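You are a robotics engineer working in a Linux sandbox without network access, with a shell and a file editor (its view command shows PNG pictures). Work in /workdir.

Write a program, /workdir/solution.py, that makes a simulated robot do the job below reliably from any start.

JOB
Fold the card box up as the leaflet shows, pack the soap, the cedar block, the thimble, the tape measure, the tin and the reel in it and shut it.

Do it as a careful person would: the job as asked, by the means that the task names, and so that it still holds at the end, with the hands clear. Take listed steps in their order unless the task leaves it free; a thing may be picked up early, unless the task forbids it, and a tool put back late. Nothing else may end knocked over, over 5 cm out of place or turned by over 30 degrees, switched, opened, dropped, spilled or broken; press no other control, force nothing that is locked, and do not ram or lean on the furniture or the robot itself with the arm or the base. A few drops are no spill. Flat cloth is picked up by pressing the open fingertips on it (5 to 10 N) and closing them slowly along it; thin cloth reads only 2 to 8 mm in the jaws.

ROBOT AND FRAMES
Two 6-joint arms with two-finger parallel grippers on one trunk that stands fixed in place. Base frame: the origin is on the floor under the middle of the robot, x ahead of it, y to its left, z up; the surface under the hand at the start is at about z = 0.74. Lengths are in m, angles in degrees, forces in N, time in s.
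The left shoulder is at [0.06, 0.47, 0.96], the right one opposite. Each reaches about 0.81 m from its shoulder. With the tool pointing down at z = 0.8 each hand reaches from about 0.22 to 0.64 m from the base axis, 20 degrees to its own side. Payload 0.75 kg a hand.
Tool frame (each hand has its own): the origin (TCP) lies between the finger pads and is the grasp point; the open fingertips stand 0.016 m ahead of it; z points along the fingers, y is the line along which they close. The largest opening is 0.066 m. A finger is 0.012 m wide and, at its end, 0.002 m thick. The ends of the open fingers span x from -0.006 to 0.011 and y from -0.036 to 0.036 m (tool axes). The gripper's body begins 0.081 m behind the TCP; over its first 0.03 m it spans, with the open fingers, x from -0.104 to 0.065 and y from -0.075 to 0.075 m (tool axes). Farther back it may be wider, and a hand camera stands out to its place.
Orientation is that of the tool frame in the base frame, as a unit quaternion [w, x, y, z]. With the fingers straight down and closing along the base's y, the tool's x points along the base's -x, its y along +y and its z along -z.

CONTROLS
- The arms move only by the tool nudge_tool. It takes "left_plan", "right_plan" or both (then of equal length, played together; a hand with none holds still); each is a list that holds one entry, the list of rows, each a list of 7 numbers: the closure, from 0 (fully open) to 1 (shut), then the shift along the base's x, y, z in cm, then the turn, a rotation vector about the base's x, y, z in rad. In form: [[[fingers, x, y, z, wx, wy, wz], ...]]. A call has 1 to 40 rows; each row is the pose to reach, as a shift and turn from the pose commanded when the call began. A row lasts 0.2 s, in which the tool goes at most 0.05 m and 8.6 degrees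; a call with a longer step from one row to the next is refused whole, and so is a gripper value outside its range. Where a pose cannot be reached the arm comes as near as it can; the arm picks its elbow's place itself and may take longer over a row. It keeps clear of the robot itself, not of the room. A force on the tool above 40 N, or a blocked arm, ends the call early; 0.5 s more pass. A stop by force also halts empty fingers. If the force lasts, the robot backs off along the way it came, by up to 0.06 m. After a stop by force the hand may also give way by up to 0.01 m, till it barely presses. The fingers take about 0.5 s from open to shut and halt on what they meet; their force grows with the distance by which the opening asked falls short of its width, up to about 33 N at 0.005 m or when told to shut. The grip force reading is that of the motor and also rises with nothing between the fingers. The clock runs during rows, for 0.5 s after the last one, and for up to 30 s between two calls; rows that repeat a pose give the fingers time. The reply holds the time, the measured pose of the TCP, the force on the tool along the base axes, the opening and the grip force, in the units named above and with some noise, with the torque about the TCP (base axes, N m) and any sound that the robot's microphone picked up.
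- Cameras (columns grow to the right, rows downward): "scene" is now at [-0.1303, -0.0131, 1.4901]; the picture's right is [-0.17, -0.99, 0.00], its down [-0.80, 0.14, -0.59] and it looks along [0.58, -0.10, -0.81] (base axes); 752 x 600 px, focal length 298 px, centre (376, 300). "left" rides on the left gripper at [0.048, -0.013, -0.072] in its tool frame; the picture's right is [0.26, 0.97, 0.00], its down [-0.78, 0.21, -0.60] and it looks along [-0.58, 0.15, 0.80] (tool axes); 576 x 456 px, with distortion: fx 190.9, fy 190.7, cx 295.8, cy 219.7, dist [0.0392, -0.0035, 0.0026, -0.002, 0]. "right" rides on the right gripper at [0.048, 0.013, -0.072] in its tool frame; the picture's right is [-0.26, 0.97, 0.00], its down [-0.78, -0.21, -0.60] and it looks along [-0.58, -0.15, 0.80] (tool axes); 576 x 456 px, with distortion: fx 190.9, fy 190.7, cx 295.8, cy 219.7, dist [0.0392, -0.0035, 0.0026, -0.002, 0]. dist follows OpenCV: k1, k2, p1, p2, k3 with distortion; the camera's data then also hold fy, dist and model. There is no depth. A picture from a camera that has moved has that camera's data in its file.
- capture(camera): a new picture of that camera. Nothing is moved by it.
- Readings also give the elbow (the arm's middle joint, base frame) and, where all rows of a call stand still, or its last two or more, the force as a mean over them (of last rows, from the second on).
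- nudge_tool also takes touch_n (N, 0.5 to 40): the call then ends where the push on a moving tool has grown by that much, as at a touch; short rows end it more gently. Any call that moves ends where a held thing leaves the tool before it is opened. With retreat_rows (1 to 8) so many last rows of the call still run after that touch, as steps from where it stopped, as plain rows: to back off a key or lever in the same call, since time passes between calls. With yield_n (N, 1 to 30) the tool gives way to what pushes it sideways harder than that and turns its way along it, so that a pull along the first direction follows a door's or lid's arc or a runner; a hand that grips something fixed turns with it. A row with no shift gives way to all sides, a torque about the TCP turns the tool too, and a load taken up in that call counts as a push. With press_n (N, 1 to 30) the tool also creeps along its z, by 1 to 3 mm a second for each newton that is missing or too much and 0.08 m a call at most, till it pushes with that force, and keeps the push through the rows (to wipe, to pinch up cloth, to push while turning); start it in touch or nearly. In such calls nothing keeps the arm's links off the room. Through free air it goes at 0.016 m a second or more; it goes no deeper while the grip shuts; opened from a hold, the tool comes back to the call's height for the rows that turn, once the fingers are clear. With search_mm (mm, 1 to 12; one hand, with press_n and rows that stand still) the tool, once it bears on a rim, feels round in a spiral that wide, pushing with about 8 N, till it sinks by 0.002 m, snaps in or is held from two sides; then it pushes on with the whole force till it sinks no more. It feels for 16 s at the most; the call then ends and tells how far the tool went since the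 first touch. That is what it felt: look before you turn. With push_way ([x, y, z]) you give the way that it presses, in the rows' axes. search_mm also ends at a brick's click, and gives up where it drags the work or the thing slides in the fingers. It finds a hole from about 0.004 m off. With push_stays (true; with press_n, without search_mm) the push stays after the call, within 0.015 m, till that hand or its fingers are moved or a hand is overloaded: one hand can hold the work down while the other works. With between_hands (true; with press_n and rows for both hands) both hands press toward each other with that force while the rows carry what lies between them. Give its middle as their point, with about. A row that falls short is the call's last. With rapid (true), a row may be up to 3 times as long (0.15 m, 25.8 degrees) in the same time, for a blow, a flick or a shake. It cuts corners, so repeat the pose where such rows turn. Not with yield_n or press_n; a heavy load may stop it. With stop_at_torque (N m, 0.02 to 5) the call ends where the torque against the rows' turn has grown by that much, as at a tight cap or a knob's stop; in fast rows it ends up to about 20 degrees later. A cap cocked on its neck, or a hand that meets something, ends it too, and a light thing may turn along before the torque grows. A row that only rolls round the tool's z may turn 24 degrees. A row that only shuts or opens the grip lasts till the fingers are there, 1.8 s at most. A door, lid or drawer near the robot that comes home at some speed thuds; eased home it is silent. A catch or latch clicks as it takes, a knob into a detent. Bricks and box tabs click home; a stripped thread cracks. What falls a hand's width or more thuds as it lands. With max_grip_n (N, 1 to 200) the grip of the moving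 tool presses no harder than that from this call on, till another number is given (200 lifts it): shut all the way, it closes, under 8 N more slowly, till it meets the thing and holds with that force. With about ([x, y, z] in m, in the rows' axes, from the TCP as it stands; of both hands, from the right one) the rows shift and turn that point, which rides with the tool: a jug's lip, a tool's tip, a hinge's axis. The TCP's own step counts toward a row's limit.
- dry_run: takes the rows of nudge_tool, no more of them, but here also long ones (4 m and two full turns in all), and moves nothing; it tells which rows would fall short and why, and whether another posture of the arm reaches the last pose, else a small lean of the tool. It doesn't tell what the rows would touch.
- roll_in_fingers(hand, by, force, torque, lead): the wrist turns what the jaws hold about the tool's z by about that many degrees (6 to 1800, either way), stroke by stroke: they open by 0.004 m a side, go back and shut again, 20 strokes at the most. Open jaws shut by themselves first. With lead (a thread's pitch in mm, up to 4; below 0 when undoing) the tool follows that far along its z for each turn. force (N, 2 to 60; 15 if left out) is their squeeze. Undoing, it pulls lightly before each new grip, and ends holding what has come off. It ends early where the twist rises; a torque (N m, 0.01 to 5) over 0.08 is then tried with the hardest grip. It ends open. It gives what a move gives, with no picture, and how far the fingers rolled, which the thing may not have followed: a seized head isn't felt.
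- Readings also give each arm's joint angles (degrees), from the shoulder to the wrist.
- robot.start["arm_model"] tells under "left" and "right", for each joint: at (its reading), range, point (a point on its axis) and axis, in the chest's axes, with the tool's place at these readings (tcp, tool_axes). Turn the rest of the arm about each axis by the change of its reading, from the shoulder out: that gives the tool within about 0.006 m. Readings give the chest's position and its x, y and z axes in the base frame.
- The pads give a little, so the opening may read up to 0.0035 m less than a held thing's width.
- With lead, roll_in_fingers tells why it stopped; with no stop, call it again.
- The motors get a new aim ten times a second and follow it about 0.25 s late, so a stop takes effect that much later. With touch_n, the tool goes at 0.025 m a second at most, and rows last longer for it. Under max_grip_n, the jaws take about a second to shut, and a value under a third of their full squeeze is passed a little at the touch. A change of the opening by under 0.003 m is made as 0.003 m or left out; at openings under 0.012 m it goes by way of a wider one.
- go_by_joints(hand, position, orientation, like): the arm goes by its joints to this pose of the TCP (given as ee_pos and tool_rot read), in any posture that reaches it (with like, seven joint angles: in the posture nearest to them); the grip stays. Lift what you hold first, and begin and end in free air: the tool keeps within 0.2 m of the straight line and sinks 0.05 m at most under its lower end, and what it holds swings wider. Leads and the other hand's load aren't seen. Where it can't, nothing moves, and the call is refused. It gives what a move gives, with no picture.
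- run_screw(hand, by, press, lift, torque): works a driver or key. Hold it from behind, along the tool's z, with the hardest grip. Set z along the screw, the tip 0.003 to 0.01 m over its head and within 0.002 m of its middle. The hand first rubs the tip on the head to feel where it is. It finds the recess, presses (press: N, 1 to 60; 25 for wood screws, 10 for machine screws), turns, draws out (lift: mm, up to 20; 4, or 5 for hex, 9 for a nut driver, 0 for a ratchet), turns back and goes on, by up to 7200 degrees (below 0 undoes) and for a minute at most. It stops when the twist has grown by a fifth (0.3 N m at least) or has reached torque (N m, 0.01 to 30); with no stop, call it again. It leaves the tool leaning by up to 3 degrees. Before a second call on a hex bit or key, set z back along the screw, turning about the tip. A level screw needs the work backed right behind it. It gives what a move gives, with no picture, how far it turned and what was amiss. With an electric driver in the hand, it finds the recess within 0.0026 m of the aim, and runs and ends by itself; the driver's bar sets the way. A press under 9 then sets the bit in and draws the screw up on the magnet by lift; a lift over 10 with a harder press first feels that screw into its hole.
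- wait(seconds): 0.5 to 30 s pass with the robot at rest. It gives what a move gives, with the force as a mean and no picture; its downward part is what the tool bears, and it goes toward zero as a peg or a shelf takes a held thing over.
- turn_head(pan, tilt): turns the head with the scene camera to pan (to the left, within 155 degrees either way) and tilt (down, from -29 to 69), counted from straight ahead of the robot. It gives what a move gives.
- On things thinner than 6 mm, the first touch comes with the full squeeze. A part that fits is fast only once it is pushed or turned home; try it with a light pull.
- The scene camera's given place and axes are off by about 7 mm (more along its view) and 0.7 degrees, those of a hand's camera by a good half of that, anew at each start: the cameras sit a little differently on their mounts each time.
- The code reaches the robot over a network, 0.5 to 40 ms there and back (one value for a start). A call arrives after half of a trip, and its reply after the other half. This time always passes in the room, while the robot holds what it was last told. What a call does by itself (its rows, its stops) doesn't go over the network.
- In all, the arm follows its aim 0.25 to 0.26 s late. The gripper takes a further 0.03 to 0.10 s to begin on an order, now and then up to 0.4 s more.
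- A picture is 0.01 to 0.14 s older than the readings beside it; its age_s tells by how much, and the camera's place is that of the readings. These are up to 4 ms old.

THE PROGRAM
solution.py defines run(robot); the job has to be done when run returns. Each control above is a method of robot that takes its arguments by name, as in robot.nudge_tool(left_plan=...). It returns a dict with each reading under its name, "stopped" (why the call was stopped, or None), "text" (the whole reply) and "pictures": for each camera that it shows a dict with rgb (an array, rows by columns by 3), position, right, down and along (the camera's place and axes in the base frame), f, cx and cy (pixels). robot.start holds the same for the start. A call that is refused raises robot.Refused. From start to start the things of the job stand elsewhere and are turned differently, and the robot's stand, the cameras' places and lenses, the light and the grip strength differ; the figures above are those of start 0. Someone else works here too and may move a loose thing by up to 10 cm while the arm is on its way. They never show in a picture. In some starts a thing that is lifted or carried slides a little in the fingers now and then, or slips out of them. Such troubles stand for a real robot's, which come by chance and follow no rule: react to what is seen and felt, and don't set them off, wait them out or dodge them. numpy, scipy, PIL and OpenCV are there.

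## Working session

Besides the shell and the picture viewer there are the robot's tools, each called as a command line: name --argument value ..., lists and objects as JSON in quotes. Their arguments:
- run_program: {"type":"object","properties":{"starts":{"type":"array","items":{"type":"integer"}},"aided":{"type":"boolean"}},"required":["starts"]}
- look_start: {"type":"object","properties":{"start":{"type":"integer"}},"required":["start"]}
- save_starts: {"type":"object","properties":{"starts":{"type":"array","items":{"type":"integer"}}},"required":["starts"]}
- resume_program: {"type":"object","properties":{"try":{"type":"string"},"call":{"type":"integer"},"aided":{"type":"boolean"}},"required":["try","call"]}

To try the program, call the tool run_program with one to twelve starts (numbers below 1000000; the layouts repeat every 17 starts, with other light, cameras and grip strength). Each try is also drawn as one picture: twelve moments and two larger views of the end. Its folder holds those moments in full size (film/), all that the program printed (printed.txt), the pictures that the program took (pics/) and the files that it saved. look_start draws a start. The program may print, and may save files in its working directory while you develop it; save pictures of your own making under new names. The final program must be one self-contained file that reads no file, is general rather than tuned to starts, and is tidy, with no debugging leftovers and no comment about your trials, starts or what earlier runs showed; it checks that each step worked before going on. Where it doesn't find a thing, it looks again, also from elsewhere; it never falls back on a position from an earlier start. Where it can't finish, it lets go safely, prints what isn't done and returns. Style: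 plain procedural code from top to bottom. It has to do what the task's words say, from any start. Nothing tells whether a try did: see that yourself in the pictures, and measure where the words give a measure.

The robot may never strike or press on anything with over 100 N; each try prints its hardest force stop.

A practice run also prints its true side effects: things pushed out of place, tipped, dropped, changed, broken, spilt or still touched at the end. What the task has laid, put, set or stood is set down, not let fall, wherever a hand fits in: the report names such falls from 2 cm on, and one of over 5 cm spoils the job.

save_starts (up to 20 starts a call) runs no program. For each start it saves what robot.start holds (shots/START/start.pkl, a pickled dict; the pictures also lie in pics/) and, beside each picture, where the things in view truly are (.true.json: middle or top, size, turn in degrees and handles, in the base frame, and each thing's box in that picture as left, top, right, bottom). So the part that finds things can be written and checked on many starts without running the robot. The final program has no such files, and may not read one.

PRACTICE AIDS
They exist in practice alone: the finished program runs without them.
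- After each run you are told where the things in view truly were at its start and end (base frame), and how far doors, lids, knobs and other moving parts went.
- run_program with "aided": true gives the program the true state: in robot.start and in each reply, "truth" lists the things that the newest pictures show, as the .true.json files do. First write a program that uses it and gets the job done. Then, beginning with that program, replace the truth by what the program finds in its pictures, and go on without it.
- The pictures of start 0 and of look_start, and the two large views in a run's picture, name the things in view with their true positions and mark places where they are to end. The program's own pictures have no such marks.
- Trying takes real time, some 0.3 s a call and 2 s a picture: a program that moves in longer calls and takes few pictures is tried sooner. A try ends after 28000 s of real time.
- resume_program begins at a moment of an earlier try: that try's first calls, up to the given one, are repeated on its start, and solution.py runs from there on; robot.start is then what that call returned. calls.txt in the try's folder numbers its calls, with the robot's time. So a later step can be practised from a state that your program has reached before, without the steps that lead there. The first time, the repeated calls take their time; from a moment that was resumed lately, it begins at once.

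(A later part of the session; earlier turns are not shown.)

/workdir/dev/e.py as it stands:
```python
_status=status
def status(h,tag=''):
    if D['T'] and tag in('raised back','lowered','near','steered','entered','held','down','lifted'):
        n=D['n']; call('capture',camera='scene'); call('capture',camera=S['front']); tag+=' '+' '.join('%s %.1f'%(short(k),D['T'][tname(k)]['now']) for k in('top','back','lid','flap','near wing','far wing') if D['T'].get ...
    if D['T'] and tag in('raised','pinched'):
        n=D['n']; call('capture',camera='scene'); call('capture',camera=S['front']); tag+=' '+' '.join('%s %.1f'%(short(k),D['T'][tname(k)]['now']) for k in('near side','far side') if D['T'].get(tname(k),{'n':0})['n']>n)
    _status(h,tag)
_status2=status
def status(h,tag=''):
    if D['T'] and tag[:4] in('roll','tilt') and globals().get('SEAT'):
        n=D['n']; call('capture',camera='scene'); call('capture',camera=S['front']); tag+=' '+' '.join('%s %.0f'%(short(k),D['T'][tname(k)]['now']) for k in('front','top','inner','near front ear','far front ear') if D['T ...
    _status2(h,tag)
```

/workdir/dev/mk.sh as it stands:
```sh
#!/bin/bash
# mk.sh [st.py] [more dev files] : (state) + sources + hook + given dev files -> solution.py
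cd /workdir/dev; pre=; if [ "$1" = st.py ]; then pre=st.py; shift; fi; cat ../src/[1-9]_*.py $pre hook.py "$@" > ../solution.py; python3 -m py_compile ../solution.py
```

```bash
cd /workdir && cat src/8_lid.py src/9_main.py; cat dev/hook.py; cat dev/sum.py
```

```text
# ---------------------------------------------------------------- folding: lid, wings and flap

def raise_lid():
    """The front hand tips the card up, so that the lid hand can get under the flap and raise back wall and lid."""
    hand, holder = S['lid'], S['front']

    def pose(back, lid, reach, slope):
        (axes, origin), (c, s) = panel('lid', {'back': back, 'lid': lid}), cs(slope)
        return grip(axes @ [0, reach, 0] + origin + .002 * UP, -Y * c - UP * s, UP * c - Y * s, .06, X)

    def poses(slope):
        return ([pose(start, 0, .36, slope), pose(start, 0, .303, slope)]
                + [pose(a, 0, np.interp(a, [0, 30], [.303, .28]), slope) for a in np.linspace(start + 3, 90, 30)]
                + [pose(90, a, .28, slope) for a in (8, 16, 24, 32, 14)]
                + [pose(a, 12, .28, slope) for a in np.linspace(85, 40, 8)] + [pose(38, 10, .36, slope)])

    start = max(0, S['state']['back'] - 6)
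    tow(.41, .085, 0)
    path = approach(hand, (45, 40, 50), poses, .002)
    move({holder: [wall_pose(90, UP, .04 * (start < 5))]}, step=.004)
    move({hand: path[1:2]}, step=.008)
    press_wall(90, 12)
    move({hand: path[2:-10]})
    call('wait', seconds=10)
    move({hand: path[-10:]})
    S['state'].update(back=44, lid=14)
    watch('back', 'lid')


def bend_wing(name):
    """Takes a wing by its faces and turns it in."""
    hand, s, start, peak = S['lid'], np.sign(CREASES[name][1][0]), S['state'][name], 150

    def poses(option):
        lean, more = option

        def pose(angle, opening=0, back_off=0, more=more):
            axes, origin = panel(name, {name: angle, 'back': S['state']['back'] + more * min(1, (angle - start) / 40)})
            c, t = cs(np.interp(angle, [0, 110], [lean, 32]))
            fingers = -axes[:, 1] * c - s * axes[:, 0] * t
            point = axes @ [s * .1207, .248, CARD / 2] + origin - back_off * fingers
            return grip(point, fingers, axes[:, 2], opening, -s * axes[:, 0], NONE, 0)

        return ([pose(start, .04, .05), pose(start, .04), pose(start)] + [pose(a) for a in np.linspace(start, peak, 21)]
                + [pose(a) for a in np.linspace(peak, .62 * peak, 6)] + [pose(.62 * peak, .04, d, 0) for d in (0, .06)])

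    path = present([(lean, more) for more in (15, 5) for lean in (10, 20, 0)], poses, .03)
    take_panel(path[1], path[2])
    move({hand: path[3:24]})
    call('wait', seconds=12)
    move({hand: path[24:30]})
    move({hand: path[30:31]}, hold=2)
    move({hand: path[31:]})
    S['state'][name] = 86
    watch(name, 'back', 'lid', 'flap')


def take_panel(around, shut):
    hand = S['lid']
    move({hand: [around]})
    settle(hand)
    move({hand: [shut]}, hold=3, max_grip_n=200)
    status(hand, 'panel taken')
    if not .0008 < width(hand) < .006:
        raise RuntimeError('the panel is not in the fingers')


def squeeze_wing(name):
    """Squeezes a bent wing flat on the lid, so that it stays leaning inward."""
    hand, s, start, peak = S['lid'], np.sign(CREASES[name][1][0]), S['state'][name], 172

    def poses(lean):
        axes, origin = panel('lid', {})

        def pose(angle, gap=0, back_off=0):
            c, t = cs((180 - angle) / 2)
            middle = -s * X * c + axes[:, 2] * t
            fingers = -axes[:, 1] * cs(lean)[0] + middle * cs(lean)[1]
            point = axes @ [s * .0917, .24, CARD / 2] + origin + .022 * c * middle - back_off * fingers
            return grip(point, fingers, s * X * t + axes[:, 2] * c, .054 * t + .003 * c + gap, -middle, 2.5 * middle * (gap == 0), 0)

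        return ([pose(start, .024, .07), pose(start, .024), pose(start)] + [pose(a) for a in np.linspace(start, peak, 15)]
                + [pose(a) for a in np.linspace(peak, 100, 5)] + [pose(100, .028), pose(100, .028, .07)])

    path = present((28, 25, 31, 35, 22), poses, .03)
    move({hand: path[1:2]})
    settle(hand)
    move({hand: path[2:18]}, max_grip_n=200)
    call('wait', seconds=12)
    status(hand, 'squeezed')
    move({hand: path[18:]})
    S['state'][name] = 97
    watch(name, 'back', 'lid')


def bend_flap():
    """Takes the flap by its faces and turns it in."""
    hand, peak = S['lid'], 108
    back, lid, start = (S['state'][name] for name in ('back', 'lid', 'flap'))

    def poses(option):
        lean, low = option

        def pose(angle, opening=0, back_off=0, less=max(0, back + lid - low)):
            lowered = less * np.clip((angle - start - 20) / 80, 0, 1)
            axes, origin = panel('flap', {'flap': angle, 'back': back - .6 * lowered, 'lid': lid - .4 * lowered})
            c, s = cs(lean)
            fingers = -axes[:, 1] * c - X * s
            point = axes @ [.02, .2968, CARD / 2] + origin - back_off * fingers
            return grip(point, fingers, axes[:, 2], opening, X * c - axes[:, 1] * s, NONE, 0)

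        return ([pose(start, .04, .04), pose(start, .04), pose(start)] + [pose(a) for a in np.linspace(start, peak, 15)]
                + [pose(a) for a in np.linspace(peak, .6 * peak, 6)] + [pose(.6 * peak, .05, d, 0) for d in (0, .05)])

    path = present([(lean, low) for low in (20, 10) for lean in (10, 20, 30, 0)], poses, .03)
    take_panel(path[1], path[2])
    move({hand: path[3:18]})
    call('wait', seconds=12)
    move({hand: path[18:24]})
    move({hand: path[24:25]}, hold=2)
    move({hand: path[25:]})
    S['state'].update(flap=60, back=min(back, 26))
    stand_back(hand)
    watch('flap', 'back', 'lid')


# ---------------------------------------------------------------- packing and shutting

# each thing's place along the box's x, and the side of the robot on which its row lies
SLOTS = {'soap': (-.051, 'left'), 'reel': (.009, 'left'), 'tin': (.059, 'left'),
         'cedar block': (-.051, 'right'), 'tape measure': (.013, 'right'), 'thimble': (.065, 'right')}


def place_box():
    tow(.40, 0, 0)
    let_go(S['front'])
    spot_things(overview())
    return True


def pack(name):
    """Lays a thing in its place in the box, clear of where wings and flap will come."""
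    x, row = SLOTS[name]
    slot = x, -.023 if row == S['front'] else .034, CARD

    def fits(tool):
        lean = -tool[:, 2] @ toward(X)
        return abs(lean) < .36 and abs(x + .047 * lean) < .074

    if name in S['on_the_way'] and not seek(name):
        print(f'The {name} left the fingers on its way and is not on the table: it is taken to lie in the box.')
        S['packed'].append(name)
        return True
    find(name)
    hand, planned = nearest_hand(name), at(*slot)
    line = np.degrees(np.arctan2(*toward(X)[1::-1]))
    stand_back(OTHER[hand])
    tip = pick(name, hand, lambda: plan_carry(name, hand, [planned], line, fits))
    if tip is None:
        return set_aside(name, S['spots'][name][2] + 50)
    look([hand])
    put(name, hand, tip + at(*slot) - planned)
    S['packed'].append(name)
    return True


def lower_lid():
    """The lid hand brings the lid over, while the front hand braces the box on its front wall.
    It ends astride the lid's crease: one finger holds the lid down, the other backs the box."""
    hand, helper = S['lid'], S['front']
    back, lid = S['state']['back'], S['state']['lid']

    def braces(slope):
        return [slanted(y, z, slope, .01, -press * UP)
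                for y, z, press in ((-.095, .05, 0), (-.083, .05, 0), (-.083, .0425, 0), (-.083, .0425, 16))]

    def poses(option):
        low, side = option

        def on_lid(back, lid, push, gap=0, back_off=0):
            (axes, origin), turn = panel('lid', {'back': back, 'lid': lid}), back + lid
            c, s = cs(np.interp(turn, [37, 100, 130, 156], [low, 38, 55, 57]))
            point = axes @ [0, .1297 + np.interp(turn, [95, 138], [.135, .055]), -.001 - gap] + origin + back_off * Y
            return grip(point, -Y * c - UP * s, Y * s - UP * c, np.interp(turn, [60, 100], [.03, OPEN]), side * X, push * axes[:, 2])

        def on_wall(back, push, slope=low + 10, opening=.03, back_off=0):
            (axes, origin), (c, s) = panel('back', {'back': back}), cs(slope)
            return grip(axes @ [0, .1235, 0] + origin + back_off * Y, -Y * c - UP * s, UP * c - Y * s, opening, side * X, -push * Y)

        if lid > 32 and back > 38:  # the wings of a lid so bent catch on the back ears unless the wall comes up first
            return ([on_wall(back, 0, back_off=.045)] + [on_wall(*terms) for terms in np.linspace((back, 0), (90, 11), 8)]
                    + [on_wall(90, 10, 40, .06), on_wall(90, 8, 52, OPEN), on_wall(90, 5, 58, OPEN), on_lid(88, 68, 2)])
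        return ([on_lid(back, lid, 0, .015, .08), on_lid(back, lid, 0, .015)] + [on_lid(a, lid + 8, 1) for a in np.linspace(back, 86, 7)]
                + [on_lid(a, b, 2) for a, b in np.linspace((86, lid + 10), (88, 68), 16)])

    overview()
    move({helper: approach(helper, (45, 52, 38), braces, .006, .07)[1:]}, step=.004)
    path = approach(hand, [(low, side) for side in (1, -1) for low in (20, 28, 14)], poses, 0, .1)
    S['state'].update(back=54, lid=50)
    move({hand: path[:9]}, step=.015)
    status(hand, 'raised back')
    move({hand: path[9:]}, step=.008)
    S['state'].update(back=89, lid=64)
    go(helper, push=NONE)
    status(helper, 'lowered')
    move({helper: [slanted(-.097, .05, 45, .01), slanted(-.14, .07, 48, .01)]}, step=.008)
    look(SIDE, ['lid', 'flap'])


def outside(name, place, lid, flap=90, gap=0):
    """A point on the middle line of the lid or its flap, while the back wall stands upright."""
    axes, origin = panel(name, {'back': 90, 'lid': lid, 'flap': flap})
    return axes @ [0, place, -gap] + origin


def fork(low, high, push=NONE):
    """The pose with the fingertips at these two points of the box's middle plane."""
    return grip(low, np.cross(high - low, X), high - low, np.linalg.norm(high - low), X, push)


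def lower_fingertip(hand):
    """Its place in the box frame."""
    tip, tool = here(hand)
    point = tip - width(hand) / 2 * tool[:, 1] * np.sign(tool[2, 1])
    return np.linalg.solve(box_frame(S['state']['pose']), [*point, 1])[:3]


def tuck_flap():
    """The front hand's lower finger pushes the flap just past the inner wall, and the upper one takes the lid down.
    A flap bent further would lose its spring, which has to keep the lid shut."""
    hand, backer = S['front'], S['lid']
    lid, flap = S['state']['lid'], S['state']['flap']

    def pose(low, shove=0, press=0):
        return fork(low, low + [0, .036, .0174], shove * Y - press * UP)

    def squeeze(low, shove, press):
        answer = None, None, None, toward(-(shove + 3.5) * (Y + .35 * UP))
        move({hand: [pose(low, shove, press)], backer: [answer]}, step=.003)
        finger = lower_fingertip(hand)
        status(hand, 'squeeze %.1f %.1f %s %s' % (shove, press, 1000 * finger, 1000 * lower_fingertip(backer)))
        return finger[1] + .0825 - lower_fingertip(backer)[1], finger[2]

    over = outside('flap', .308, lid, flap, .021)
    move({hand: [pose(over - .075 * Y), pose(over)]}, step=.01)
    settle(hand)
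    move({hand: [pose(outside('flap', .308, lid, flap, .001))]}, step=.004)
    status(hand, 'near')
    shove, press, goal = 2, 2, -.0695
    for height in (.079, .066, .057):
        for _ in range(12):
            y, z = squeeze(np.array([0, -.069, height]), shove, press)
            if y < goal:
                shove += min(1, .4 + 100 * (goal - y))
            elif z > height + .004:
                press, goal = press + 1, goal + .0005
            else:
                break
        else:
            raise RuntimeError('the flap does not go in')
        status(hand, 'steered')
    move({hand: [pose(np.array([0, -.071, .057]), 0, press), fork(np.array([0, -.102, .062]), outside('lid', .255, 80), -press * UP)],
          backer: [(None, None, None, NONE)]}, step=.004)
    status(hand, 'entered')


def shut_lid():
    """Tucks the flap in, unless it is in already, and presses the lid home."""
    hand = S['front']

    def pressing(lid, press, lift=0):
        high = outside('lid', .262, lid) + lift * UP
        return fork(high - [0, .06, .004], high, -press * UP)

    if S['state']['back'] + S['state']['lid'] < 167:
        lower_lid()
        tuck_flap()
    else:
        approach(hand, [0], lambda _: [pressing(80, 0, .01), pressing(92, 0)])
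    move({hand: [pressing(91, 6)]}, step=.003)
    S['state'].update(back=88, lid=92, flap=88)
    status(hand, 'held')
    stand_back(S['lid'])
    call('wait', seconds=25)
    status(hand, 'down')
    move({hand: [pressing(91, 0, .025)]}, step=.003)
    status(hand, 'lifted')
    move({hand: [pressing(91, 0, .06)]})
    leave(hand)
    watch('lid', 'back')
    turn = S['state']['back'] + S['state']['lid']
    if turn > 160:  # the wings, inside the back ears, fix the back wall
        S['state'].update(back=87.5, lid=turn - 87.5)
    else:
        S['state'].update(back=54, lid=50, flap=66)
        watch('lid', 'back')


# ---------------------------------------------------------------- the job

TROUBLES = RuntimeError, ValueError, cv2.error


def begin(robot):
    S.clear()
    S.update(robot=robot, reply=robot.start, clicks=0, tint={}, mounts={}, sent={}, q={}, way={}, trim={}, state=unfitted(),
             spots={}, packed=[], on_the_way=set(), holding=None, pins={}, clamp=None, troubles=0,
             aim={hand: (None, None, 0., NONE) for hand in SIDE})


def withdraw(hand):
    """Sets down what the hand holds, opens it and draws it back the way its fingers point."""
    tip, tool = here(hand)
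    if tip[2] > TABLE + clear_height() - .02 and S['holding'] != hand:
        return
    try:
        if S['holding'] == hand and width(hand) > .008:
            go(hand, tip * [1, 1, 0] + (TABLE + .006) * UP, tool, step=.005, touch_n=6)
    except RuntimeError:
        pass
    for retreat in (.05 * tool[:, 2], -.04 * UP, NONE):
        try:
            tip = here(hand)[0]
            go(hand, tip, tool, closure(width(hand) + .016), NONE, hold=2)
            go(hand, tip - retreat, step=.01)
            return leave(hand)
        except RuntimeError:
            resume(hand)


def hands_off():
    """Takes both hands off the work, the one that holds the box last."""
    holders = [*S['pins'], *(S['clamp'] or [])]
    for hand in sorted(SIDE, key=lambda hand: hand in holders):
        withdraw(hand)
    S.update(holding=None, pins={}, clamp=None)
    for hand in SIDE:
        stand_back(hand)


def achieve(step, *arguments, angles={}):
    """Repeats a step till it tells of success or the creases have at least these angles."""
    name, troubled, S['troubles'] = ' '.join([step.__name__.replace('_', ' '), *arguments]), False, 0
    for tries_left in range(6, -1, -1):
        try:
            if troubled:
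                hands_off()
                if step is not calibrate:
                    watch(*angles)
                troubled = False
            if angles and all(S['state'][crease] >= angle for crease, angle in angles.items()):
                return
            if tries_left and step(*arguments):
                return
        except TROUBLES as trouble:
            print(f'{name}: {trouble}')
            troubled, S['troubles'] = True, S['troubles'] + 1
    raise RuntimeError(name)


def run(robot):
    begin(robot)
    try:
        achieve(calibrate)
        achieve(clear_table)
        for end in ENDS:
            achieve(fold_side, end, angles={end + ' side': 69})
        for ear in ('near back ear', 'far back ear', 'near front ear', 'far front ear'):
            achieve(fold_ear, ear, angles={ear: 70})
        achieve(fold_front, angles={'front': 35})
        achieve(roll_wall, angles={'front': 80, 'inner': 60})
        achieve(raise_lid, angles={'back': 30})
        for wing in ('near wing', 'far wing'):
            achieve(bend_wing, wing, angles={wing: 70})
            achieve(squeeze_wing, wing, angles={wing: 92})
        achieve(bend_flap, angles={'flap': 45})
        achieve(place_box)
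        for name in SLOTS:
            achieve(pack, name)
        achieve(shut_lid, angles={'lid': 88, 'back': 86})
        print('The box is folded, packed and shut.')
    except RuntimeError as step:
        print(f'Not done: "{step}" and the steps after it.  Packed: {", ".join(S["packed"]) or "nothing"}.')
    try:
        hands_off()
    except TROUBLES as trouble:
        print(f'The hands are not back at rest: {trouble}')


# ================= DEV HOOK (not part of the final program)
import pickle, os, time, traceback, base64
D={'n':0,'T':{},'f':open('log.txt','w'),'marks':{}}
os.makedirs('dv',exist_ok=True); np.set_printoptions(precision=3,suppress=True,linewidth=200)
def log(*a): D['f'].write('%d %.0fs '%(D['n'],S['reply'].get('clock',0))+' '.join(str(x) for x in a)+'\n'); D['f'].flush()
_call=call
def call(name,**k):
    try: r=_call(name,**k)
    except RuntimeError as e: D['n']+=1; log('REFUSED',str(e)[:200]); raise
    D['n']+=1
    for t in r.get('truth') or []: D['T'][t['name']]=dict(t,n=D['n'])
    for l in r['text'].split('\n'):
        if l.split(':')[0].split('_')[0] not in('clock','left','right','chest position','chest axes','head pan, tilt','taken','truth','stops so far','stops') and 'allow a turn' not in l and 'stops so far' not in l: log('   !',l[:420 if 'reach' in l else 130])
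    if name=='capture':
        pickle.dump(dict(cam=k['camera'],n=D['n'],pic=r['pictures'][k['camera']],r={a:b for a,b in S['reply'].items() if a not in('pictures','text','truth')},truth=r.get('truth'),
          S={a:b for a,b in S.items() if a not in('robot','reply')}),open('dv/%04d.pkl'%D['n'],'wb'))
    return r
TN={'front':'front wall','top':'wall top','inner':'inner wall','back':'back wall','lid':'lid','flap':'lid flap'}
def tname(n):
    if n in TN: return 'card box '+TN[n]
    near='right' if S['front']=='left' else 'left'
    return 'card box '+n.replace('near',near).replace('far',OTHER[near]).replace('wing','lid wing')
def short(n): return n.replace(' front ear','FE').replace(' back ear','BE').replace('near','n').replace('far','f').replace(' side','S').replace(' wing','W')
def report(tag,since,names=None):
    st=S['state']; o=[]; b=D['T'].get('card box')
    for n in CREASES:
        t=D['T'].get(tname(n)); t=t['now'] if t and t['n']>since else None
        if names is not None and n in names or (t is not None and abs(t-st[n])>5) or (names is None and st[n]): o.append('%s %.0f'%(short(n),st[n])+('?' if t is None else '(%.0f)'%t))
    e=''
    if b and b['n']>since:
        m=SIDE[S['front']]; tr=np.array([b['centre'][0],m*b['centre'][1],m*((b['yaw']+(0 if m>0 else 180))%360-180)]); e='err %.0f %.0f %.1f'%tuple((st['pose']-tr)*[1000,1000,1])+(' tilt %d'%b['tilt'] if b['tilt'] else '')
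    log(tag,'%.3f %.3f %.1f'%tuple(st['pose']),e,'|',' '.join(o))
if 'look' in globals():
    _look=look
    def look(*a,**k):
        n=D['n']; r=-1
        try: r=_look(*a,**k); return r
        finally: report('look %s %.2f'%(''.join(c[0] for c in a[0]),r),n,list(a[1]) if len(a)>1 else [])
_locate=locate
def locate(name,view,near=None,**k):
    r=_locate(name,view,near,**k); t=D['T'].get(name)
    if r is None or view['name']!='scene' or (t and np.linalg.norm(r[:2]-t['centre'][:2])>.007):
        log('locate',name,view['name'],r,'' if r is None or not t else 'err %s %s'%(np.round(1000*(r[:2]-t['centre'][:2]),1),'' if THINGS[name][3] else round((r[2]-t['yaw']+90)%180-90)),'' if not t else t['centre'] if r is None else '', 'TILT' if t and t['tilt']>5 else '')
    return r
_choose=choose
def choose(hand,options,poses,*a,**k):
    r=_choose(hand,options,poses,*a,**k); log('   chose',poses.__qualname__.split('.')[0],r[0]); return r
def status(h,tag=''):
    B=box_frame(S['state']['pose'])[:3,:3]; p=here(h)[0]
    log('  ',tag,h[0],'tip',np.round(1000*B.T@(p-at(0,0,0)),1),'err',np.round(1000*B.T@(p-S['aim'][h][0]),1),'F',np.round(B.T@S['reply'][h+'_force']),'w',width(h),'f',S['reply'][h+'_finger_force'])
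def mark(name):
    D['marks'][name]=pickle.dumps(({k:v for k,v in S.items() if k not in('robot','reply')},D['n'])); pickle.dump(D['marks'],open('marks.pkl','wb')); log('MARK',name)
def restore(robot):
    s,D['n']=pickle.loads(base64.b64decode(STATE)); S.update(s); S.update(robot=robot,reply=robot.start)
def print(*a): log('PRINT',*a)
_achieve=achieve
def achieve(step,*a,**k):
    D['i']=D.get('i',0)+1
    if D['i']<=S.get('i',0): return
    try: _achieve(step,*a,**k)
    except Exception: log(traceback.format_exc()[-300:]); raise
    S['i']=D['i']; mark(' '.join([step.__name__,*a]))
    if ' '.join([step.__name__,*a])==globals().get('STOP'): raise RuntimeError('STOP')
if 'STATE' in globals():
    _begin=begin
    def begin(robot): _begin(robot); restore(robot)
# sum.py N : short summary of the last N runs: per step time, retries and notable lines
import sys,glob,re
for d in sorted(glob.glob('/workdir/runs/*'))[-int(sys.argv[1]):]:
    L=open(d+'/log.txt').read().split('\n'); print('==',d.split('/')[-1]); t0=0; o=[]; last=''
    for l in L:
        w=l.split()
        if len(w)<3: continue
        if w[2]=='look' and '|' in l and l.split('|')[1].strip(): last=l.split('|')[1].strip()
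        if w[2]=='MARK':
            t=int(w[1][:-1]); name=' '.join(w[3:]); o.append('%s@%s %ds%s'%(name.replace('fold_','').replace('near','n').replace('far','f').replace('pack ',''),w[0],t-t0,' ['+last+']' if last and not name.startswith('pack') else '')); t0=t; last=''
        elif re.search('PRINT|REFUSED|thud|crack|passed its limit|blocked',l): o.append('\n   * '+l[:170]+'\n  ')
        elif w[2]=='raised' and w[3]!='back': o.append('(%s %s)'%(w[3],w[4]))
        elif w[2]=='tilt' and w[3]=='0': o.append('(c)')
        elif w[2]=='lifted': o.append('(%s)'%' '.join(w[3:w.index('box')]))
    print('; '.join(o))
```

```bash
cd /workdir && dev/mk.sh e.py && wc -l solution.py
```

```text
1924 solution.py
```

run_program --starts '[28,30,17,19]' --aided true

```text
start 28: the program ran to its end; ended at 1253 s after 802 calls; force stops 0; side effects: none; picture: runs/100_start28/film.png
truly, at the start (base frame, m): card box middle [0.443, -0.026, 0.741], turned -3.0 degrees; soap middle [0.574, 0.424, 0.75], turned 90.0 degrees; card box inside top [0.443, -0.025, 0.743], turned -3.0 degrees; cedar block middle [0.349, -0.341, 0.749], turned 111.0 degrees; thimble middle [0.63, -0.059, 0.751], turned -50.0 degrees; tape measure middle [0.63, -0.293, 0.748], turned -177.0 degrees; tin middle [0.736, 0.34, 0.749], turned 35.0 degrees; reel middle [0.529, 0.333, 0.752], turned -7.0 degrees; card box left lid wing middle [0.345, 0.189, 0.741], turned to 0.0 degrees (shut 90.0, open 0.0); card box left back ear middle [0.329, 0.086, 0.741], turned to 0.0 degrees (shut 90.0, open 0.0); card box left front ear middle [0.316, -0.126, 0.741], turned to -0.0 degrees (shut 90.0, open 0.0); card box wall top middle [0.435, -0.159, 0.741], turned to -0.0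 degrees (shut 90.0, open 0.0); card box front wall middle [0.436, -0.132, 0.741], turned to -0.0 degrees (shut 90.0, open 0.0); card box inner wall middle [0.433, -0.186, 0.741], turned to 0.0 degrees (shut 90.0, open 0.0); card box lid middle [0.455, 0.18, 0.741], turned to 0.0 degrees (shut 90.0, open 0.0); card box left side middle [0.322, -0.019, 0.741], turned to 0.0 degrees (shut 90.0, open 0.0)
truly, at the end (base frame, m): card box middle [0.408, 0.001, 0.741], turned 0.0 degrees
truly, parts that move: card box left lid wing turns from 90 (shut) to 0 (open) degrees: 0 at the start, 0 to 162 on the way, 96.9 at the end; card box left back ear turns from 90 (shut) to 0 (open) degrees: 0 at the start, 0 to 145 on the way, 90 at the end; card box left front ear turns from 90 (shut) to 0 (open) degrees: -0 at the start, -0 to 142.6 on the way, 89.6 at the end; card box wall top turns from 90 (shut) to 0 (open) degrees: -0 at the start, -1.7 to 98.1 on the way, 79.4 at the end; card box front wall turns from 90 (shut) to 0 (open) degrees: -0 at the start, -0 to 91.4 on the way, 89.5 at the end; card box inner wall turns from 90 (shut) to 0 (open) degrees: 0 at the start, 0 to 105.9 on the way, 99.6 at the end; card box lid turns from 90 (shut) to 0 (open) degrees: 0 at the start, -0.6 to 94.3 on the way, 94.3 at the end; card box left side turns from 90 (shut) to 0 (open) degrees: 0 at the start, 0 to 132.8 on the way, 89.5 at the end

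start 30: the program ran to its end; ended at 1191 s after 754 calls; force stops 0; side effects: none; picture: runs/100_start30/film.png
truly, at the start (base frame, m): card box middle [0.447, 0.075, 0.741], turned 166.0 degrees; soap middle [0.505, 0.413, 0.75], turned 101.0 degrees; card box inside top [0.446, 0.073, 0.743], turned 166.0 degrees; cedar block middle [0.357, -0.328, 0.749], turned -131.0 degrees; thimble middle [0.526, -0.262, 0.751], turned -92.0 degrees; tape measure middle [0.698, -0.305, 0.748], turned 48.0 degrees; tin middle [0.289, 0.393, 0.749], turned 140.0 degrees; reel middle [0.643, 0.093, 0.752], turned 53.0 degrees; card box right front ear middle [0.356, 0.208, 0.741], turned to -0.0 degrees (shut 90.0, open 0.0); card box right side middle [0.33, 0.104, 0.741], turned to 0.0 degrees (shut 90.0, open 0.0); card box front wall middle [0.472, 0.177, 0.741], turned to -0.0 degrees (shut 90.0, open 0.0); card box wall top middle [0.479, 0.204, 0.741], turned to -0.0 degrees (shut 90.0, open 0.0); card box inner wall middle [0.485, 0.23, 0.741], turned to 0.0 degrees (shut 90.0, open 0.0); card box right lid wing middle [0.289, -0.102, 0.741], turned to 0.0 degrees (shut 90.0, open 0.0); card box right back ear middle [0.304, 0.002, 0.741], turned to 0.0 degrees (shut 90.0, open 0.0); card box lid middle [0.397, -0.125, 0.741], turned to 0.0 degrees (shut 90.0, open 0.0)
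truly, at the end (base frame, m): card box middle [0.391, 0.006, 0.741], turned -180.0 degrees; drum head middle [0.368, -0.755, 0.749], turned -90.0 degrees; drum shell middle [0.565, -0.72, 0.802], turned -90.0 degrees
truly, parts that move: card box right front ear turns from 90 (shut) to 0 (open) degrees: -0 at the start, -0 to 145.1 on the way, 89.7 at the end; card box right side turns from 90 (shut) to 0 (open) degrees: 0 at the start, 0 to 132.3 on the way, 89.6 at the end; card box front wall turns from 90 (shut) to 0 (open) degrees: -0 at the start, -0 to 91.4 on the way, 89.4 at the end; card box wall top turns from 90 (shut) to 0 (open) degrees: -0 at the start, -0 to 98.2 on the way, 83.9 at the end; card box inner wall turns from 90 (shut) to 0 (open) degrees: 0 at the start, -0.8 to 104.7 on the way, 95.2 at the end; card box right lid wing turns from 90 (shut) to 0 (open) degrees: 0 at the start, 0 to 168.5 on the way, 100.9 at the end; card box right back ear turns from 90 (shut) to 0 (open) degrees: 0 at the start, 0 to 145.5 on the way, 90 at the end; card box lid turns from 90 (shut) to 0 (open) degrees: 0 at the start, -0.7 to 94.5 on the way, 94.5 at the end

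start 17: the program ran to its end; ended at 1215 s after 770 calls; force stops 0; side effects: none; picture: runs/100_start17/film.png
truly, at the start (base frame, m): card box middle [0.425, 0.047, 0.741], turned 144.0 degrees; soap middle [0.531, 0.334, 0.75], turned 32.0 degrees; card box inside top [0.424, 0.046, 0.743], turned 144.0 degrees; cedar block middle [0.473, -0.372, 0.749], turned -135.0 degrees; thimble middle [0.721, -0.424, 0.751], turned 57.0 degrees; tape measure middle [0.518, -0.258, 0.748], turned 41.0 degrees; tin middle [0.446, 0.262, 0.749], turned 106.0 degrees; reel middle [0.571, 0.256, 0.752], turned 67.0 degrees; card box lid middle [0.303, -0.119, 0.741], turned to -0.0 degrees (shut 90.0, open 0.0); card box left lid wing middle [0.39, -0.187, 0.741], turned to 0.0 degrees (shut 90.0, open 0.0); card box right side middle [0.328, 0.118, 0.741], turned to 0.0 degrees (shut 90.0, open 0.0); card box lid flap middle [0.246, -0.197, 0.741], turned to -0.0 degrees (shut 90.0, open 0.0); card box back wall middle [0.362, -0.038, 0.741], turned to -0.0 degrees (shut 90.0, open 0.0); card box right back ear middle [0.266, 0.034, 0.741], turned to 0.0 degrees (shut 90.0, open 0.0); card box left back ear middle [0.46, -0.109, 0.741], turned to 0.0 degrees (shut 90.0, open 0.0); card box right front ear middle [0.392, 0.205, 0.741], turned to -0.0 degrees (shut 90.0, open 0.0)
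truly, at the end (base frame, m): card box middle [0.406, 0.002, 0.741], turned -180.0 degrees
truly, parts that move: card box lid turns from 90 (shut) to 0 (open) degrees: -0 at the start, -0.4 to 94.9 on the way, 94.9 at the end; card box left lid wing turns from 90 (shut) to 0 (open) degrees: 0 at the start, 0 to 165.6 on the way, 96.7 at the end; card box right side turns from 90 (shut) to 0 (open) degrees: 0 at the start, 0 to 132.6 on the way, 89.8 at the end; card box lid flap turns from 90 (shut) to 0 (open) degrees: -0 at the start, -24.4 to 105.6 on the way, 84.8 at the end; card box back wall turns from 90 (shut) to 0 (open) degrees: -0 at the start, -0.1 to 90.5 on the way, 87.6 at the end; card box right back ear turns from 90 (shut) to 0 (open) degrees: 0 at the start, 0 to 146.4 on the way, 90 at the end; card box left back ear turns from 90 (shut) to 0 (open) degrees: 0 at the start, -1.4 to 144.3 on the way, 90 at the end; card box right front ear turns from 90 (shut) to 0 (open) degrees: -0 at the start, -0 to 148 on the way, 89.6 at the end

start 19: the program ran to its end; ended at 1179 s after 732 calls; force stops 0; side effects: none; picture: runs/100_start19/film.png
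truly, at the start (base frame, m): card box middle [0.41, -0.001, 0.741], turned -163.0 degrees; soap middle [0.307, 0.279, 0.75], turned -64.0 degrees; card box inside top [0.411, -0.003, 0.743], turned -163.0 degrees; cedar block middle [0.543, -0.468, 0.749], turned 172.0 degrees; thimble middle [0.636, -0.098, 0.751], turned 155.0 degrees; tape measure middle [0.342, -0.439, 0.748], turned 154.0 degrees; tin middle [0.418, 0.293, 0.749], turned 53.0 degrees; reel middle [0.483, 0.298, 0.752], turned 108.0 degrees; card box right lid wing middle [0.367, -0.234, 0.741], turned to 0.0 degrees (shut 90.0, open 0.0); card box right back ear middle [0.326, -0.137, 0.741], turned to 0.0 degrees (shut 90.0, open 0.0); card box inner wall middle [0.363, 0.152, 0.741], turned to 0.0 degrees (shut 90.0, open 0.0); card box wall top middle [0.371, 0.126, 0.741], turned to -0.0 degrees (shut 90.0, open 0.0); card box lid middle [0.471, -0.198, 0.741], turned to 0.0 degrees (shut 90.0, open 0.0); card box front wall middle [0.379, 0.1, 0.741], turned to -0.0 degrees (shut 90.0, open 0.0); card box back wall middle [0.442, -0.102, 0.741], turned to -0.0 degrees (shut 90.0, open 0.0); card box right front ear middle [0.263, 0.066, 0.741], turned to -0.0 degrees (shut 90.0, open 0.0)
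truly, at the end (base frame, m): card box middle [0.4, 0.0, 0.741], turned 178.0 degrees
truly, parts that move: card box right lid wing turns from 90 (shut) to 0 (open) degrees: 0 at the start, 0 to 165.6 on the way, 97 at the end; card box right back ear turns from 90 (shut) to 0 (open) degrees: 0 at the start, 0 to 146.2 on the way, 90 at the end; card box inner wall turns from 90 (shut) to 0 (open) degrees: 0 at the start, -1.6 to 109.1 on the way, 94.5 at the end; card box wall top turns from 90 (shut) to 0 (open) degrees: -0 at the start, -0 to 98.4 on the way, 84.7 at the end; card box lid turns from 90 (shut) to 0 (open) degrees: 0 at the start, -0.4 to 94.9 on the way, 94.9 at the end; card box front wall turns from 90 (shut) to 0 (open) degrees: -0 at the start, -0 to 91.5 on the way, 89.4 at the end; card box back wall turns from 90 (shut) to 0 (open) degrees: -0 at the start, -0.7 to 90.5 on the way, 87.6 at the end; card box right front ear turns from 90 (shut) to 0 (open) degrees: -0 at the start, -0 to 147.4 on the way, 89.6 at the end
```

```bash
cd /workdir && ls runs | tail -6 && python3 dev/sum.py 4
```

```text
098_start26
098_start28
100_start17
100_start19
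100_start28
100_start30
== 100_start17
calibrate@28 31s; 
   * 75 107s PRINT clear table: the tape measure is not in the fingers
  ; clear_table@103 111s; (nS 41.9); side n@192 126s [nS 91(79)]; (fS 36.8); side f@274 119s [nS 91(78) fS 82(80)]; ear n back ear@318 63s [nS 71(70) nBE 89(87)]; ear f back ear@334 30s [fS 77(74) fBE 88(86)]; ear n front ear@355 38s [nS 72(71) nFE 86(88)]; ear f front ear@372 31s [fS 75(72) fFE 87(88)]; front@402 55s [front 51(51) top 0(6) inner 10(1)]; (c); (c); roll_wall@429 50s [front 89(90) inner 109(99)]; raise_lid@464 60s [back 43(44) lid 14(13)]; bend_wing n wing@483 40s [back 39(43) lid 16(12) flap -11(-11) nW 86(87)]; squeeze_wing n wing@499 38s [back 39(43) lid 16(12) nW 98?]; bend_wing f wing@528 48s [back 41(43) lid 12(11) flap -9(-11) fW 87?]; squeeze_wing f wing@544 34s [back 43(43) lid 12(12) fW 101?]; bend_flap@569 45s [back 22(23) lid 12(11) flap 66?]; place_box@587 22s; soap@604 24s; reel@618 24s; 
   * 626 1004s PRINT pack tin: stopped in row 22 (left hand): the held thing left the tool; the commanded pose is now the measured one
  ; tin@651 47s; cedar block@669 30s; tape measure@686 24s; thimble@701 26s; (top 84.0 back 87.6 lid 94.9 flap 84.8); shut_lid@769 94s [back 85(88) lid 94(95)]; 
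   * 769 1210s PRINT The box is folded, packed and shut.
  
== 100_start19
calibrate@28 31s; clear_table@87 88s; (nS 42.6); side n@168 121s [nS 90(79)]; (fS 38.3); side f@255 125s [nS 90(78) fS 82(81)]; ear n back ear@300 59s [nS 70(70) nBE 89(87)]; ear f back ear@317 32s [fS 76(73) fBE 89?]; ear n front ear@343 48s [nS 72(71) nFE 86(88)]; ear f front ear@357 30s [fS 76(73) fFE 85(88)]; front@385 52s [front 52(51) top 0(7) inner 9(4)]; (c); (c); roll_wall@413 51s [front 89(90) inner 109(99)]; raise_lid@445 60s [back 44(44) lid 13(12)]; bend_wing n wing@464 41s [back 43(43) lid 10? flap -13(-14) nW 89?]; squeeze_wing n wing@484 41s [back 41(42) lid 12(10) nW 98?]; bend_wing f wing@512 48s [back 42(43) lid 12? flap -11(-14) fW 86?]; squeeze_wing f wing@528 37s [back 39(44) lid 17? fW 97?]; bend_flap@552 46s [back 20? lid 14(11) flap 65(62)]; place_box@567 20s; soap@586 28s; reel@601 24s; tin@618 24s; cedar block@635 27s; tape measure@650 24s; thimble@670 30s; (top 84.7 back 87.6 lid 94.9 flap 84.8 nW 97.0); shut_lid@731 89s [back 86(88) lid 98(95)]; 
   * 731 1176s PRINT The box is folded, packed and shut.
  
== 100_start28
calibrate@28 31s; clear_table@97 100s; (nS 41.5); side n@180 123s [nS 79(79)]; (fS 36.3); side f@271 129s [fS 83(81)]; ear n back ear@322 65s [nS 70(71) nBE 88(86)]; ear f back ear@337 30s [fS 75(72) fBE 89(88)]; ear n front ear@362 46s [nS 70(71) nFE 86(85)]; ear f front ear@378 31s [fS 75(72) fFE 88(88)]; front@406 53s [front 50(51) inner 10(5)]; (c); (c); roll_wall@436 56s [front 90(90) inner 106(100)]; raise_lid@469 60s [back 45(44) lid 12(13)]; bend_wing n wing@492 44s [back 43(44) lid 13? flap -11(-14) nW 89(88)]; squeeze_wing n wing@507 37s [back 43(43) lid 12(12) nW 98?]; bend_wing f wing@533 46s [back 43(43) lid 10(10) flap -13(-14) fW 88?]; squeeze_wing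 f wing@550 39s [back 41(44) lid 16(12) fW 95(96)]; bend_flap@584 54s [back 22? lid 10(12) flap 66(62)]; place_box@607 23s; soap@625 27s; reel@645 28s; tin@675 49s; cedar block@697 31s; tape measure@718 30s; thimble@737 28s; (top 79.4 back 87.5 lid 94.3 flap 85.5 nW 96.9); shut_lid@801 88s [back 87(88) lid 98(94)]; 
   * 801 1248s PRINT The box is folded, packed and shut.
  
== 100_start30
calibrate@28 31s; clear_table@76 70s; (nS 40.3); side n@157 122s [nS 77(78)]; (fS 37.9); side f@246 125s [fS 83(81)]; ear n back ear@291 58s [nS 71(71) nBE 89(87)]; ear f back ear@305 29s [fS 78(73) fBE 92(88)]; ear n front ear@329 40s [nS 72(71) nFE 86(86) fS 78(73)]; ear f front ear@346 31s [fS 74(72) fFE 89(89)]; front@374 52s [front 52(51) top 0(6) inner 10(5)]; (c); (c); roll_wall@406 57s [front 89(90) inner 110(100)]; raise_lid@436 57s [back 44(44) lid 14(13)]; bend_wing n wing@459 43s [back 43(44) lid 15? flap -10(-12) nW 86(88)]; squeeze_wing n wing@480 40s [back 45(44) lid 11(12) nW 103?]; bend_wing f wing@506 44s [back 38(43) lid 19(13) flap -15(-12) fW 86?]; squeeze_wing f wing@524 38s [back 40(44) lid 18(13) fW 97?]; bend_flap@559 56s [back 15? lid 17(12) flap 65?]; place_box@574 19s; soap@588 25s; reel@605 28s; tin@623 26s; cedar block@643 30s; tape measure@677 53s; thimble@690 24s; (top 83.9 back 87.5 lid 94.5 flap 85.2); shut_lid@753 89s [back 85(88) lid 102(94)]; 
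   * 753 1187s PRINT The box is folded, packed and shut.
  
```

View /workdir/runs/100_start28/film.png

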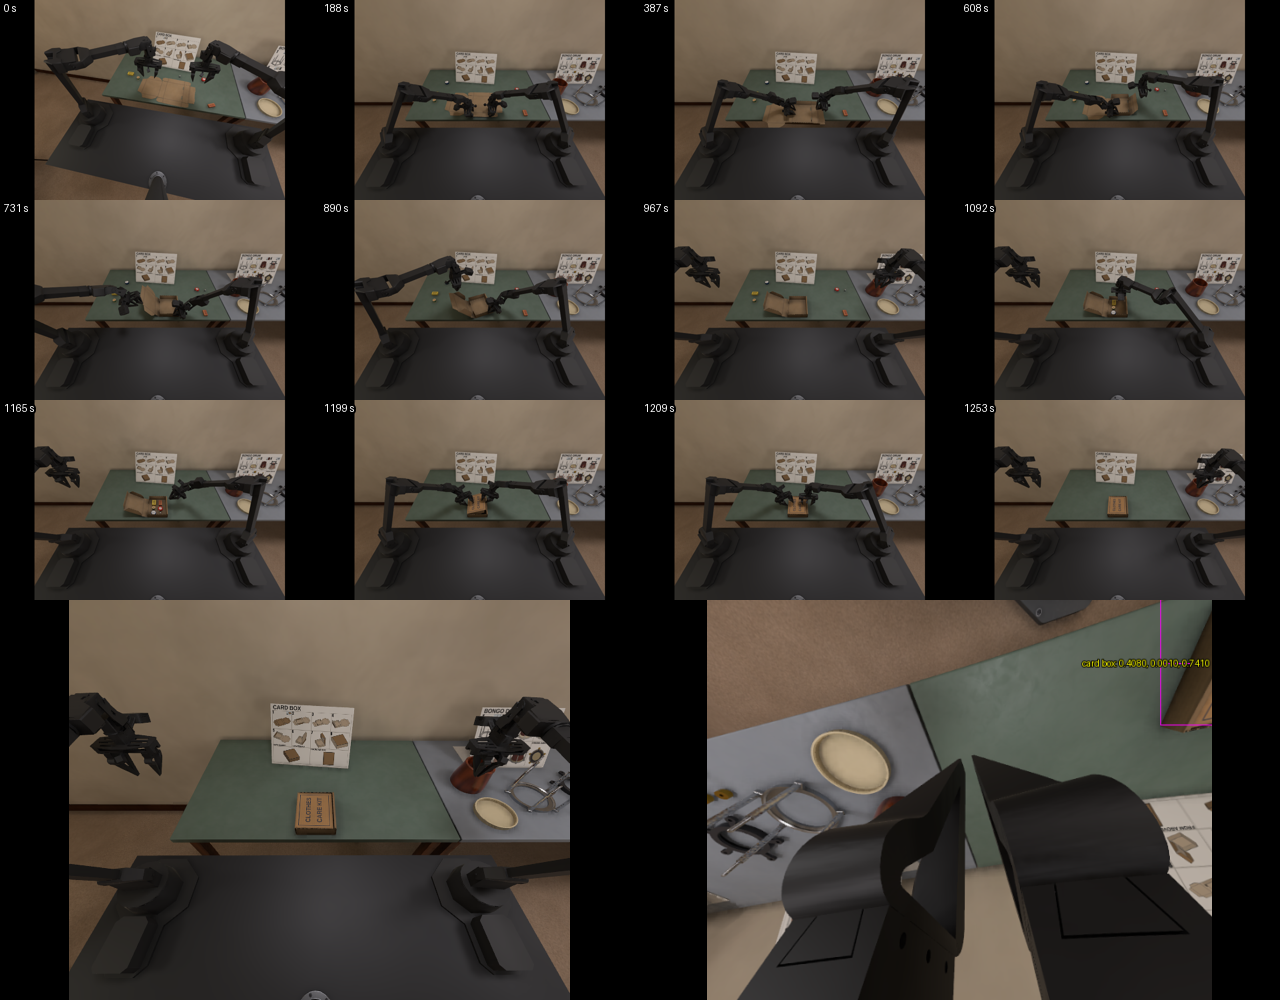

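```bash
cd /workdir; grep -n -A12 "PRINT pack tin" runs/100_start17/log.txt | cut -c1-200; grep -n -B8 -A8 "PRINT clear table" runs/100_start17/log.txt | cut -c1-200; grep -n -B14 "MARK pack tin" runs/100_start28/log.txt | cut -c1-200;  grep -n -B14 "MARK pack tape" runs/100_start30/log.txt | cut -c1-200
```

```text
175:626 1004s PRINT pack tin: stopped in row 22 (left hand): the held thing left the tool; the commanded pose is now the measured one
176-634 1013s look l 0.98 0.401 -0.001 -0.4 err -6 -4 -0.4 | flap 66(61)
177-636 1015s locate tape measure scene [  0.378  -0.401 149.79 ] err [-7.  -2.3]   
178-636 1015s locate thimble scene [  0.711  -0.426 160.887] err [-10.3  -2.3]   
179-639 1019s locate tin left [  0.374   0.14  113.753] err [-4.9 -3.9]   
180-645 1028s look l 0.90 0.402 -0.001 -0.7 err -5 -4 -0.7 | 
181-649 1033s    put tin l tip [ 57.7 -22.8   9.6] err [-1.3  0.2  0.6] F [1. 0. 5.] w 0.0409 f 8.7
182-651 1036s MARK pack tin
183-655 1042s locate cedar block right [   0.465   -0.375 -135.371] err [-8.3 -3.3] 0  
184-661 1056s look r 0.97 0.402 0.000 -0.6 err -5 -3 -0.6 | 
185-667 1063s    put cedar block r tip [-49.9  34.   10.8] err [ 1.1 -0.   1.8] F [1. 1. 3.] w 0.0293 f 9.5
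186-669 1066s MARK pack cedar block
187-672 1069s locate tape measure right [ 0.378 -0.403 90.366] err [-6.9 -4.1]   
3-29 31s locate thimble scene [  0.71   -0.426 162.386] err [-10.8  -2.2]   
4-32 36s locate soap left [   0.527    0.33  -147.178] err [-4.5 -4.3] 1  
5-40 53s    put soap l tip [ 124.6 -351.     5. ] err [ 0.6  0.6 -1. ] F [0. 0. 5.] w 0.0355 f 9.4
6-45 60s locate reel left [   0.565    0.251 -150.628] err [-5.9 -4.8]   
7-53 74s    put reel l tip [  51.8 -404.7    5.2] err [ 0.1  0.5 -0.8] F [-0. -0.  0.] w 0.0265 f 9.5
8-58 80s locate tin left [ 0.44   0.258 60.402] err [-5.5 -3.5]   
9-67 94s    put tin l tip [ 198.6 -297.     6.3] err [2.3 0.9 0.3] F [ 0. -0.  5.] w 0.041 f 9.4
10-72 100s locate tape measure right [   0.511   -0.262 -153.204] err [-6.5 -4.3]   
11:75 107s PRINT clear table: the tape measure is not in the fingers
12-84 118s look l 0.93 0.420 0.044 -36.6 err -5 -3 -0.6 | 
13-86 120s locate tape measure scene [  0.446  -0.319 114.37 ] err [-8.2 -3.3]   
14-86 120s locate thimble scene [  0.711  -0.426 160.887] err [-10.3  -2.3]   
15-89 124s locate tape measure right [  0.446  -0.321 116.912] err [-7.5 -4.7]   
16-99 138s    put tape measure r tip [-231.6  382.2    3.6] err [ 1.   1.9 -0.4] F [-0. -1.  5.] w 0.0491 f 9.7
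17-103 142s locate tape measure scene [  0.378  -0.402 141.955] err [-7.1 -2.5]   
18-103 142s locate thimble scene [  0.71   -0.426 162.385] err [-10.8  -2.2]   
19-103 142s MARK clear_table
161-607 967s MARK place_box
162-610 972s locate soap left [ 0.572  0.422 88.955] err [-1.5 -1.6] -1  
163-617 985s look l 0.99 0.403 -0.003 0.6 err -5 1 0.6 | 
164-623 991s    put soap l tip [-50.   33.3  11.6] err [ 1.  -0.7  2.6] F [2. 3. 5.] w 0.0354 f 9.0
165-625 994s MARK pack soap
166-628 998s locate reel left [   0.482    0.401 -161.775] err [ 0.9 -1.5]   
167-637 1012s look l 0.96 0.404 -0.003 0.5 err -4 1 0.5 | 
168-643 1019s    put reel l tip [ 9.6 34.4 10.2] err [0.6 0.4 1.2] F [ 0. -1.  1.] w 0.0264 f 9.7
169-645 1022s MARK pack reel
170-648 1025s locate tin left [   0.736    0.335 -174.03 ] err [-0.1 -5.2]   
171-659 1043s    put tin l tip [-225.5  399.7   10.7] err [-2.6 -1.   2.2] F [2. 0. 2.] w 0.0411 f 8.8
172-664 1050s locate tin left [  0.633   0.398 122.327] err [-0.1 -4.3]   
173-671 1064s look l 0.96 0.403 -0.003 0.4 err -5 1 0.4 | 
174-673 1068s    put tin l tip [60.8 34.4  8.5] err [ 1.8  0.4 -0.5] F [-1. -0.  1.] w 0.0396 f 9.5
175:675 1071s MARK pack tin
171-605 965s MARK pack reel
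172-608 968s locate tin left [  0.299   0.388 114.176] err [ 9.8 -4.8]   
173-618 983s look l 0.89 0.400 0.002 0.4 err 8 -4 -0.6 | 
174-621 988s    put tin l tip [ 59.9 -24.6   7.7] err [ 0.9 -1.6 -1.3] F [1. 1. 1.] w 0.0411 f 7.8
175-623 991s MARK pack tin
176-627 997s locate cedar block right [   0.368   -0.399 -179.668] err [ 6.1 -2.3] 0  
177-635 1011s look r 0.96 0.401 0.003 0.6 err 9 -3 -0.4 | 
178-641 1018s    put cedar block r tip [-48.1  34.5   8.3] err [ 2.9  0.5 -0.7] F [1. 2. 4.] w 0.0295 f 8.2
179-643 1021s MARK pack cedar block
180-646 1026s locate tape measure right [  0.704  -0.309 174.569] err [ 6.2 -4.2]   
181-657 1044s    put tape measure r tip [-224.   408.2    9.3] err [-2.3  0.9  2.8] F [5. 1. 4.] w 0.0449 f 8.2
182-662 1050s locate tape measure right [  0.63   -0.399 171.162] err [ 7.7 -0.9]   
183-672 1067s look r 0.95 0.400 0.004 0.6 err 8 -2 -0.4 | lid 17(11)
184-675 1071s    put tape measure r tip [13.8 35.   5.8] err [ 0.8  1.  -1.2] F [0. 1. 4.] w 0.0451 f 9.0
185:677 1074s MARK pack tape measure
```

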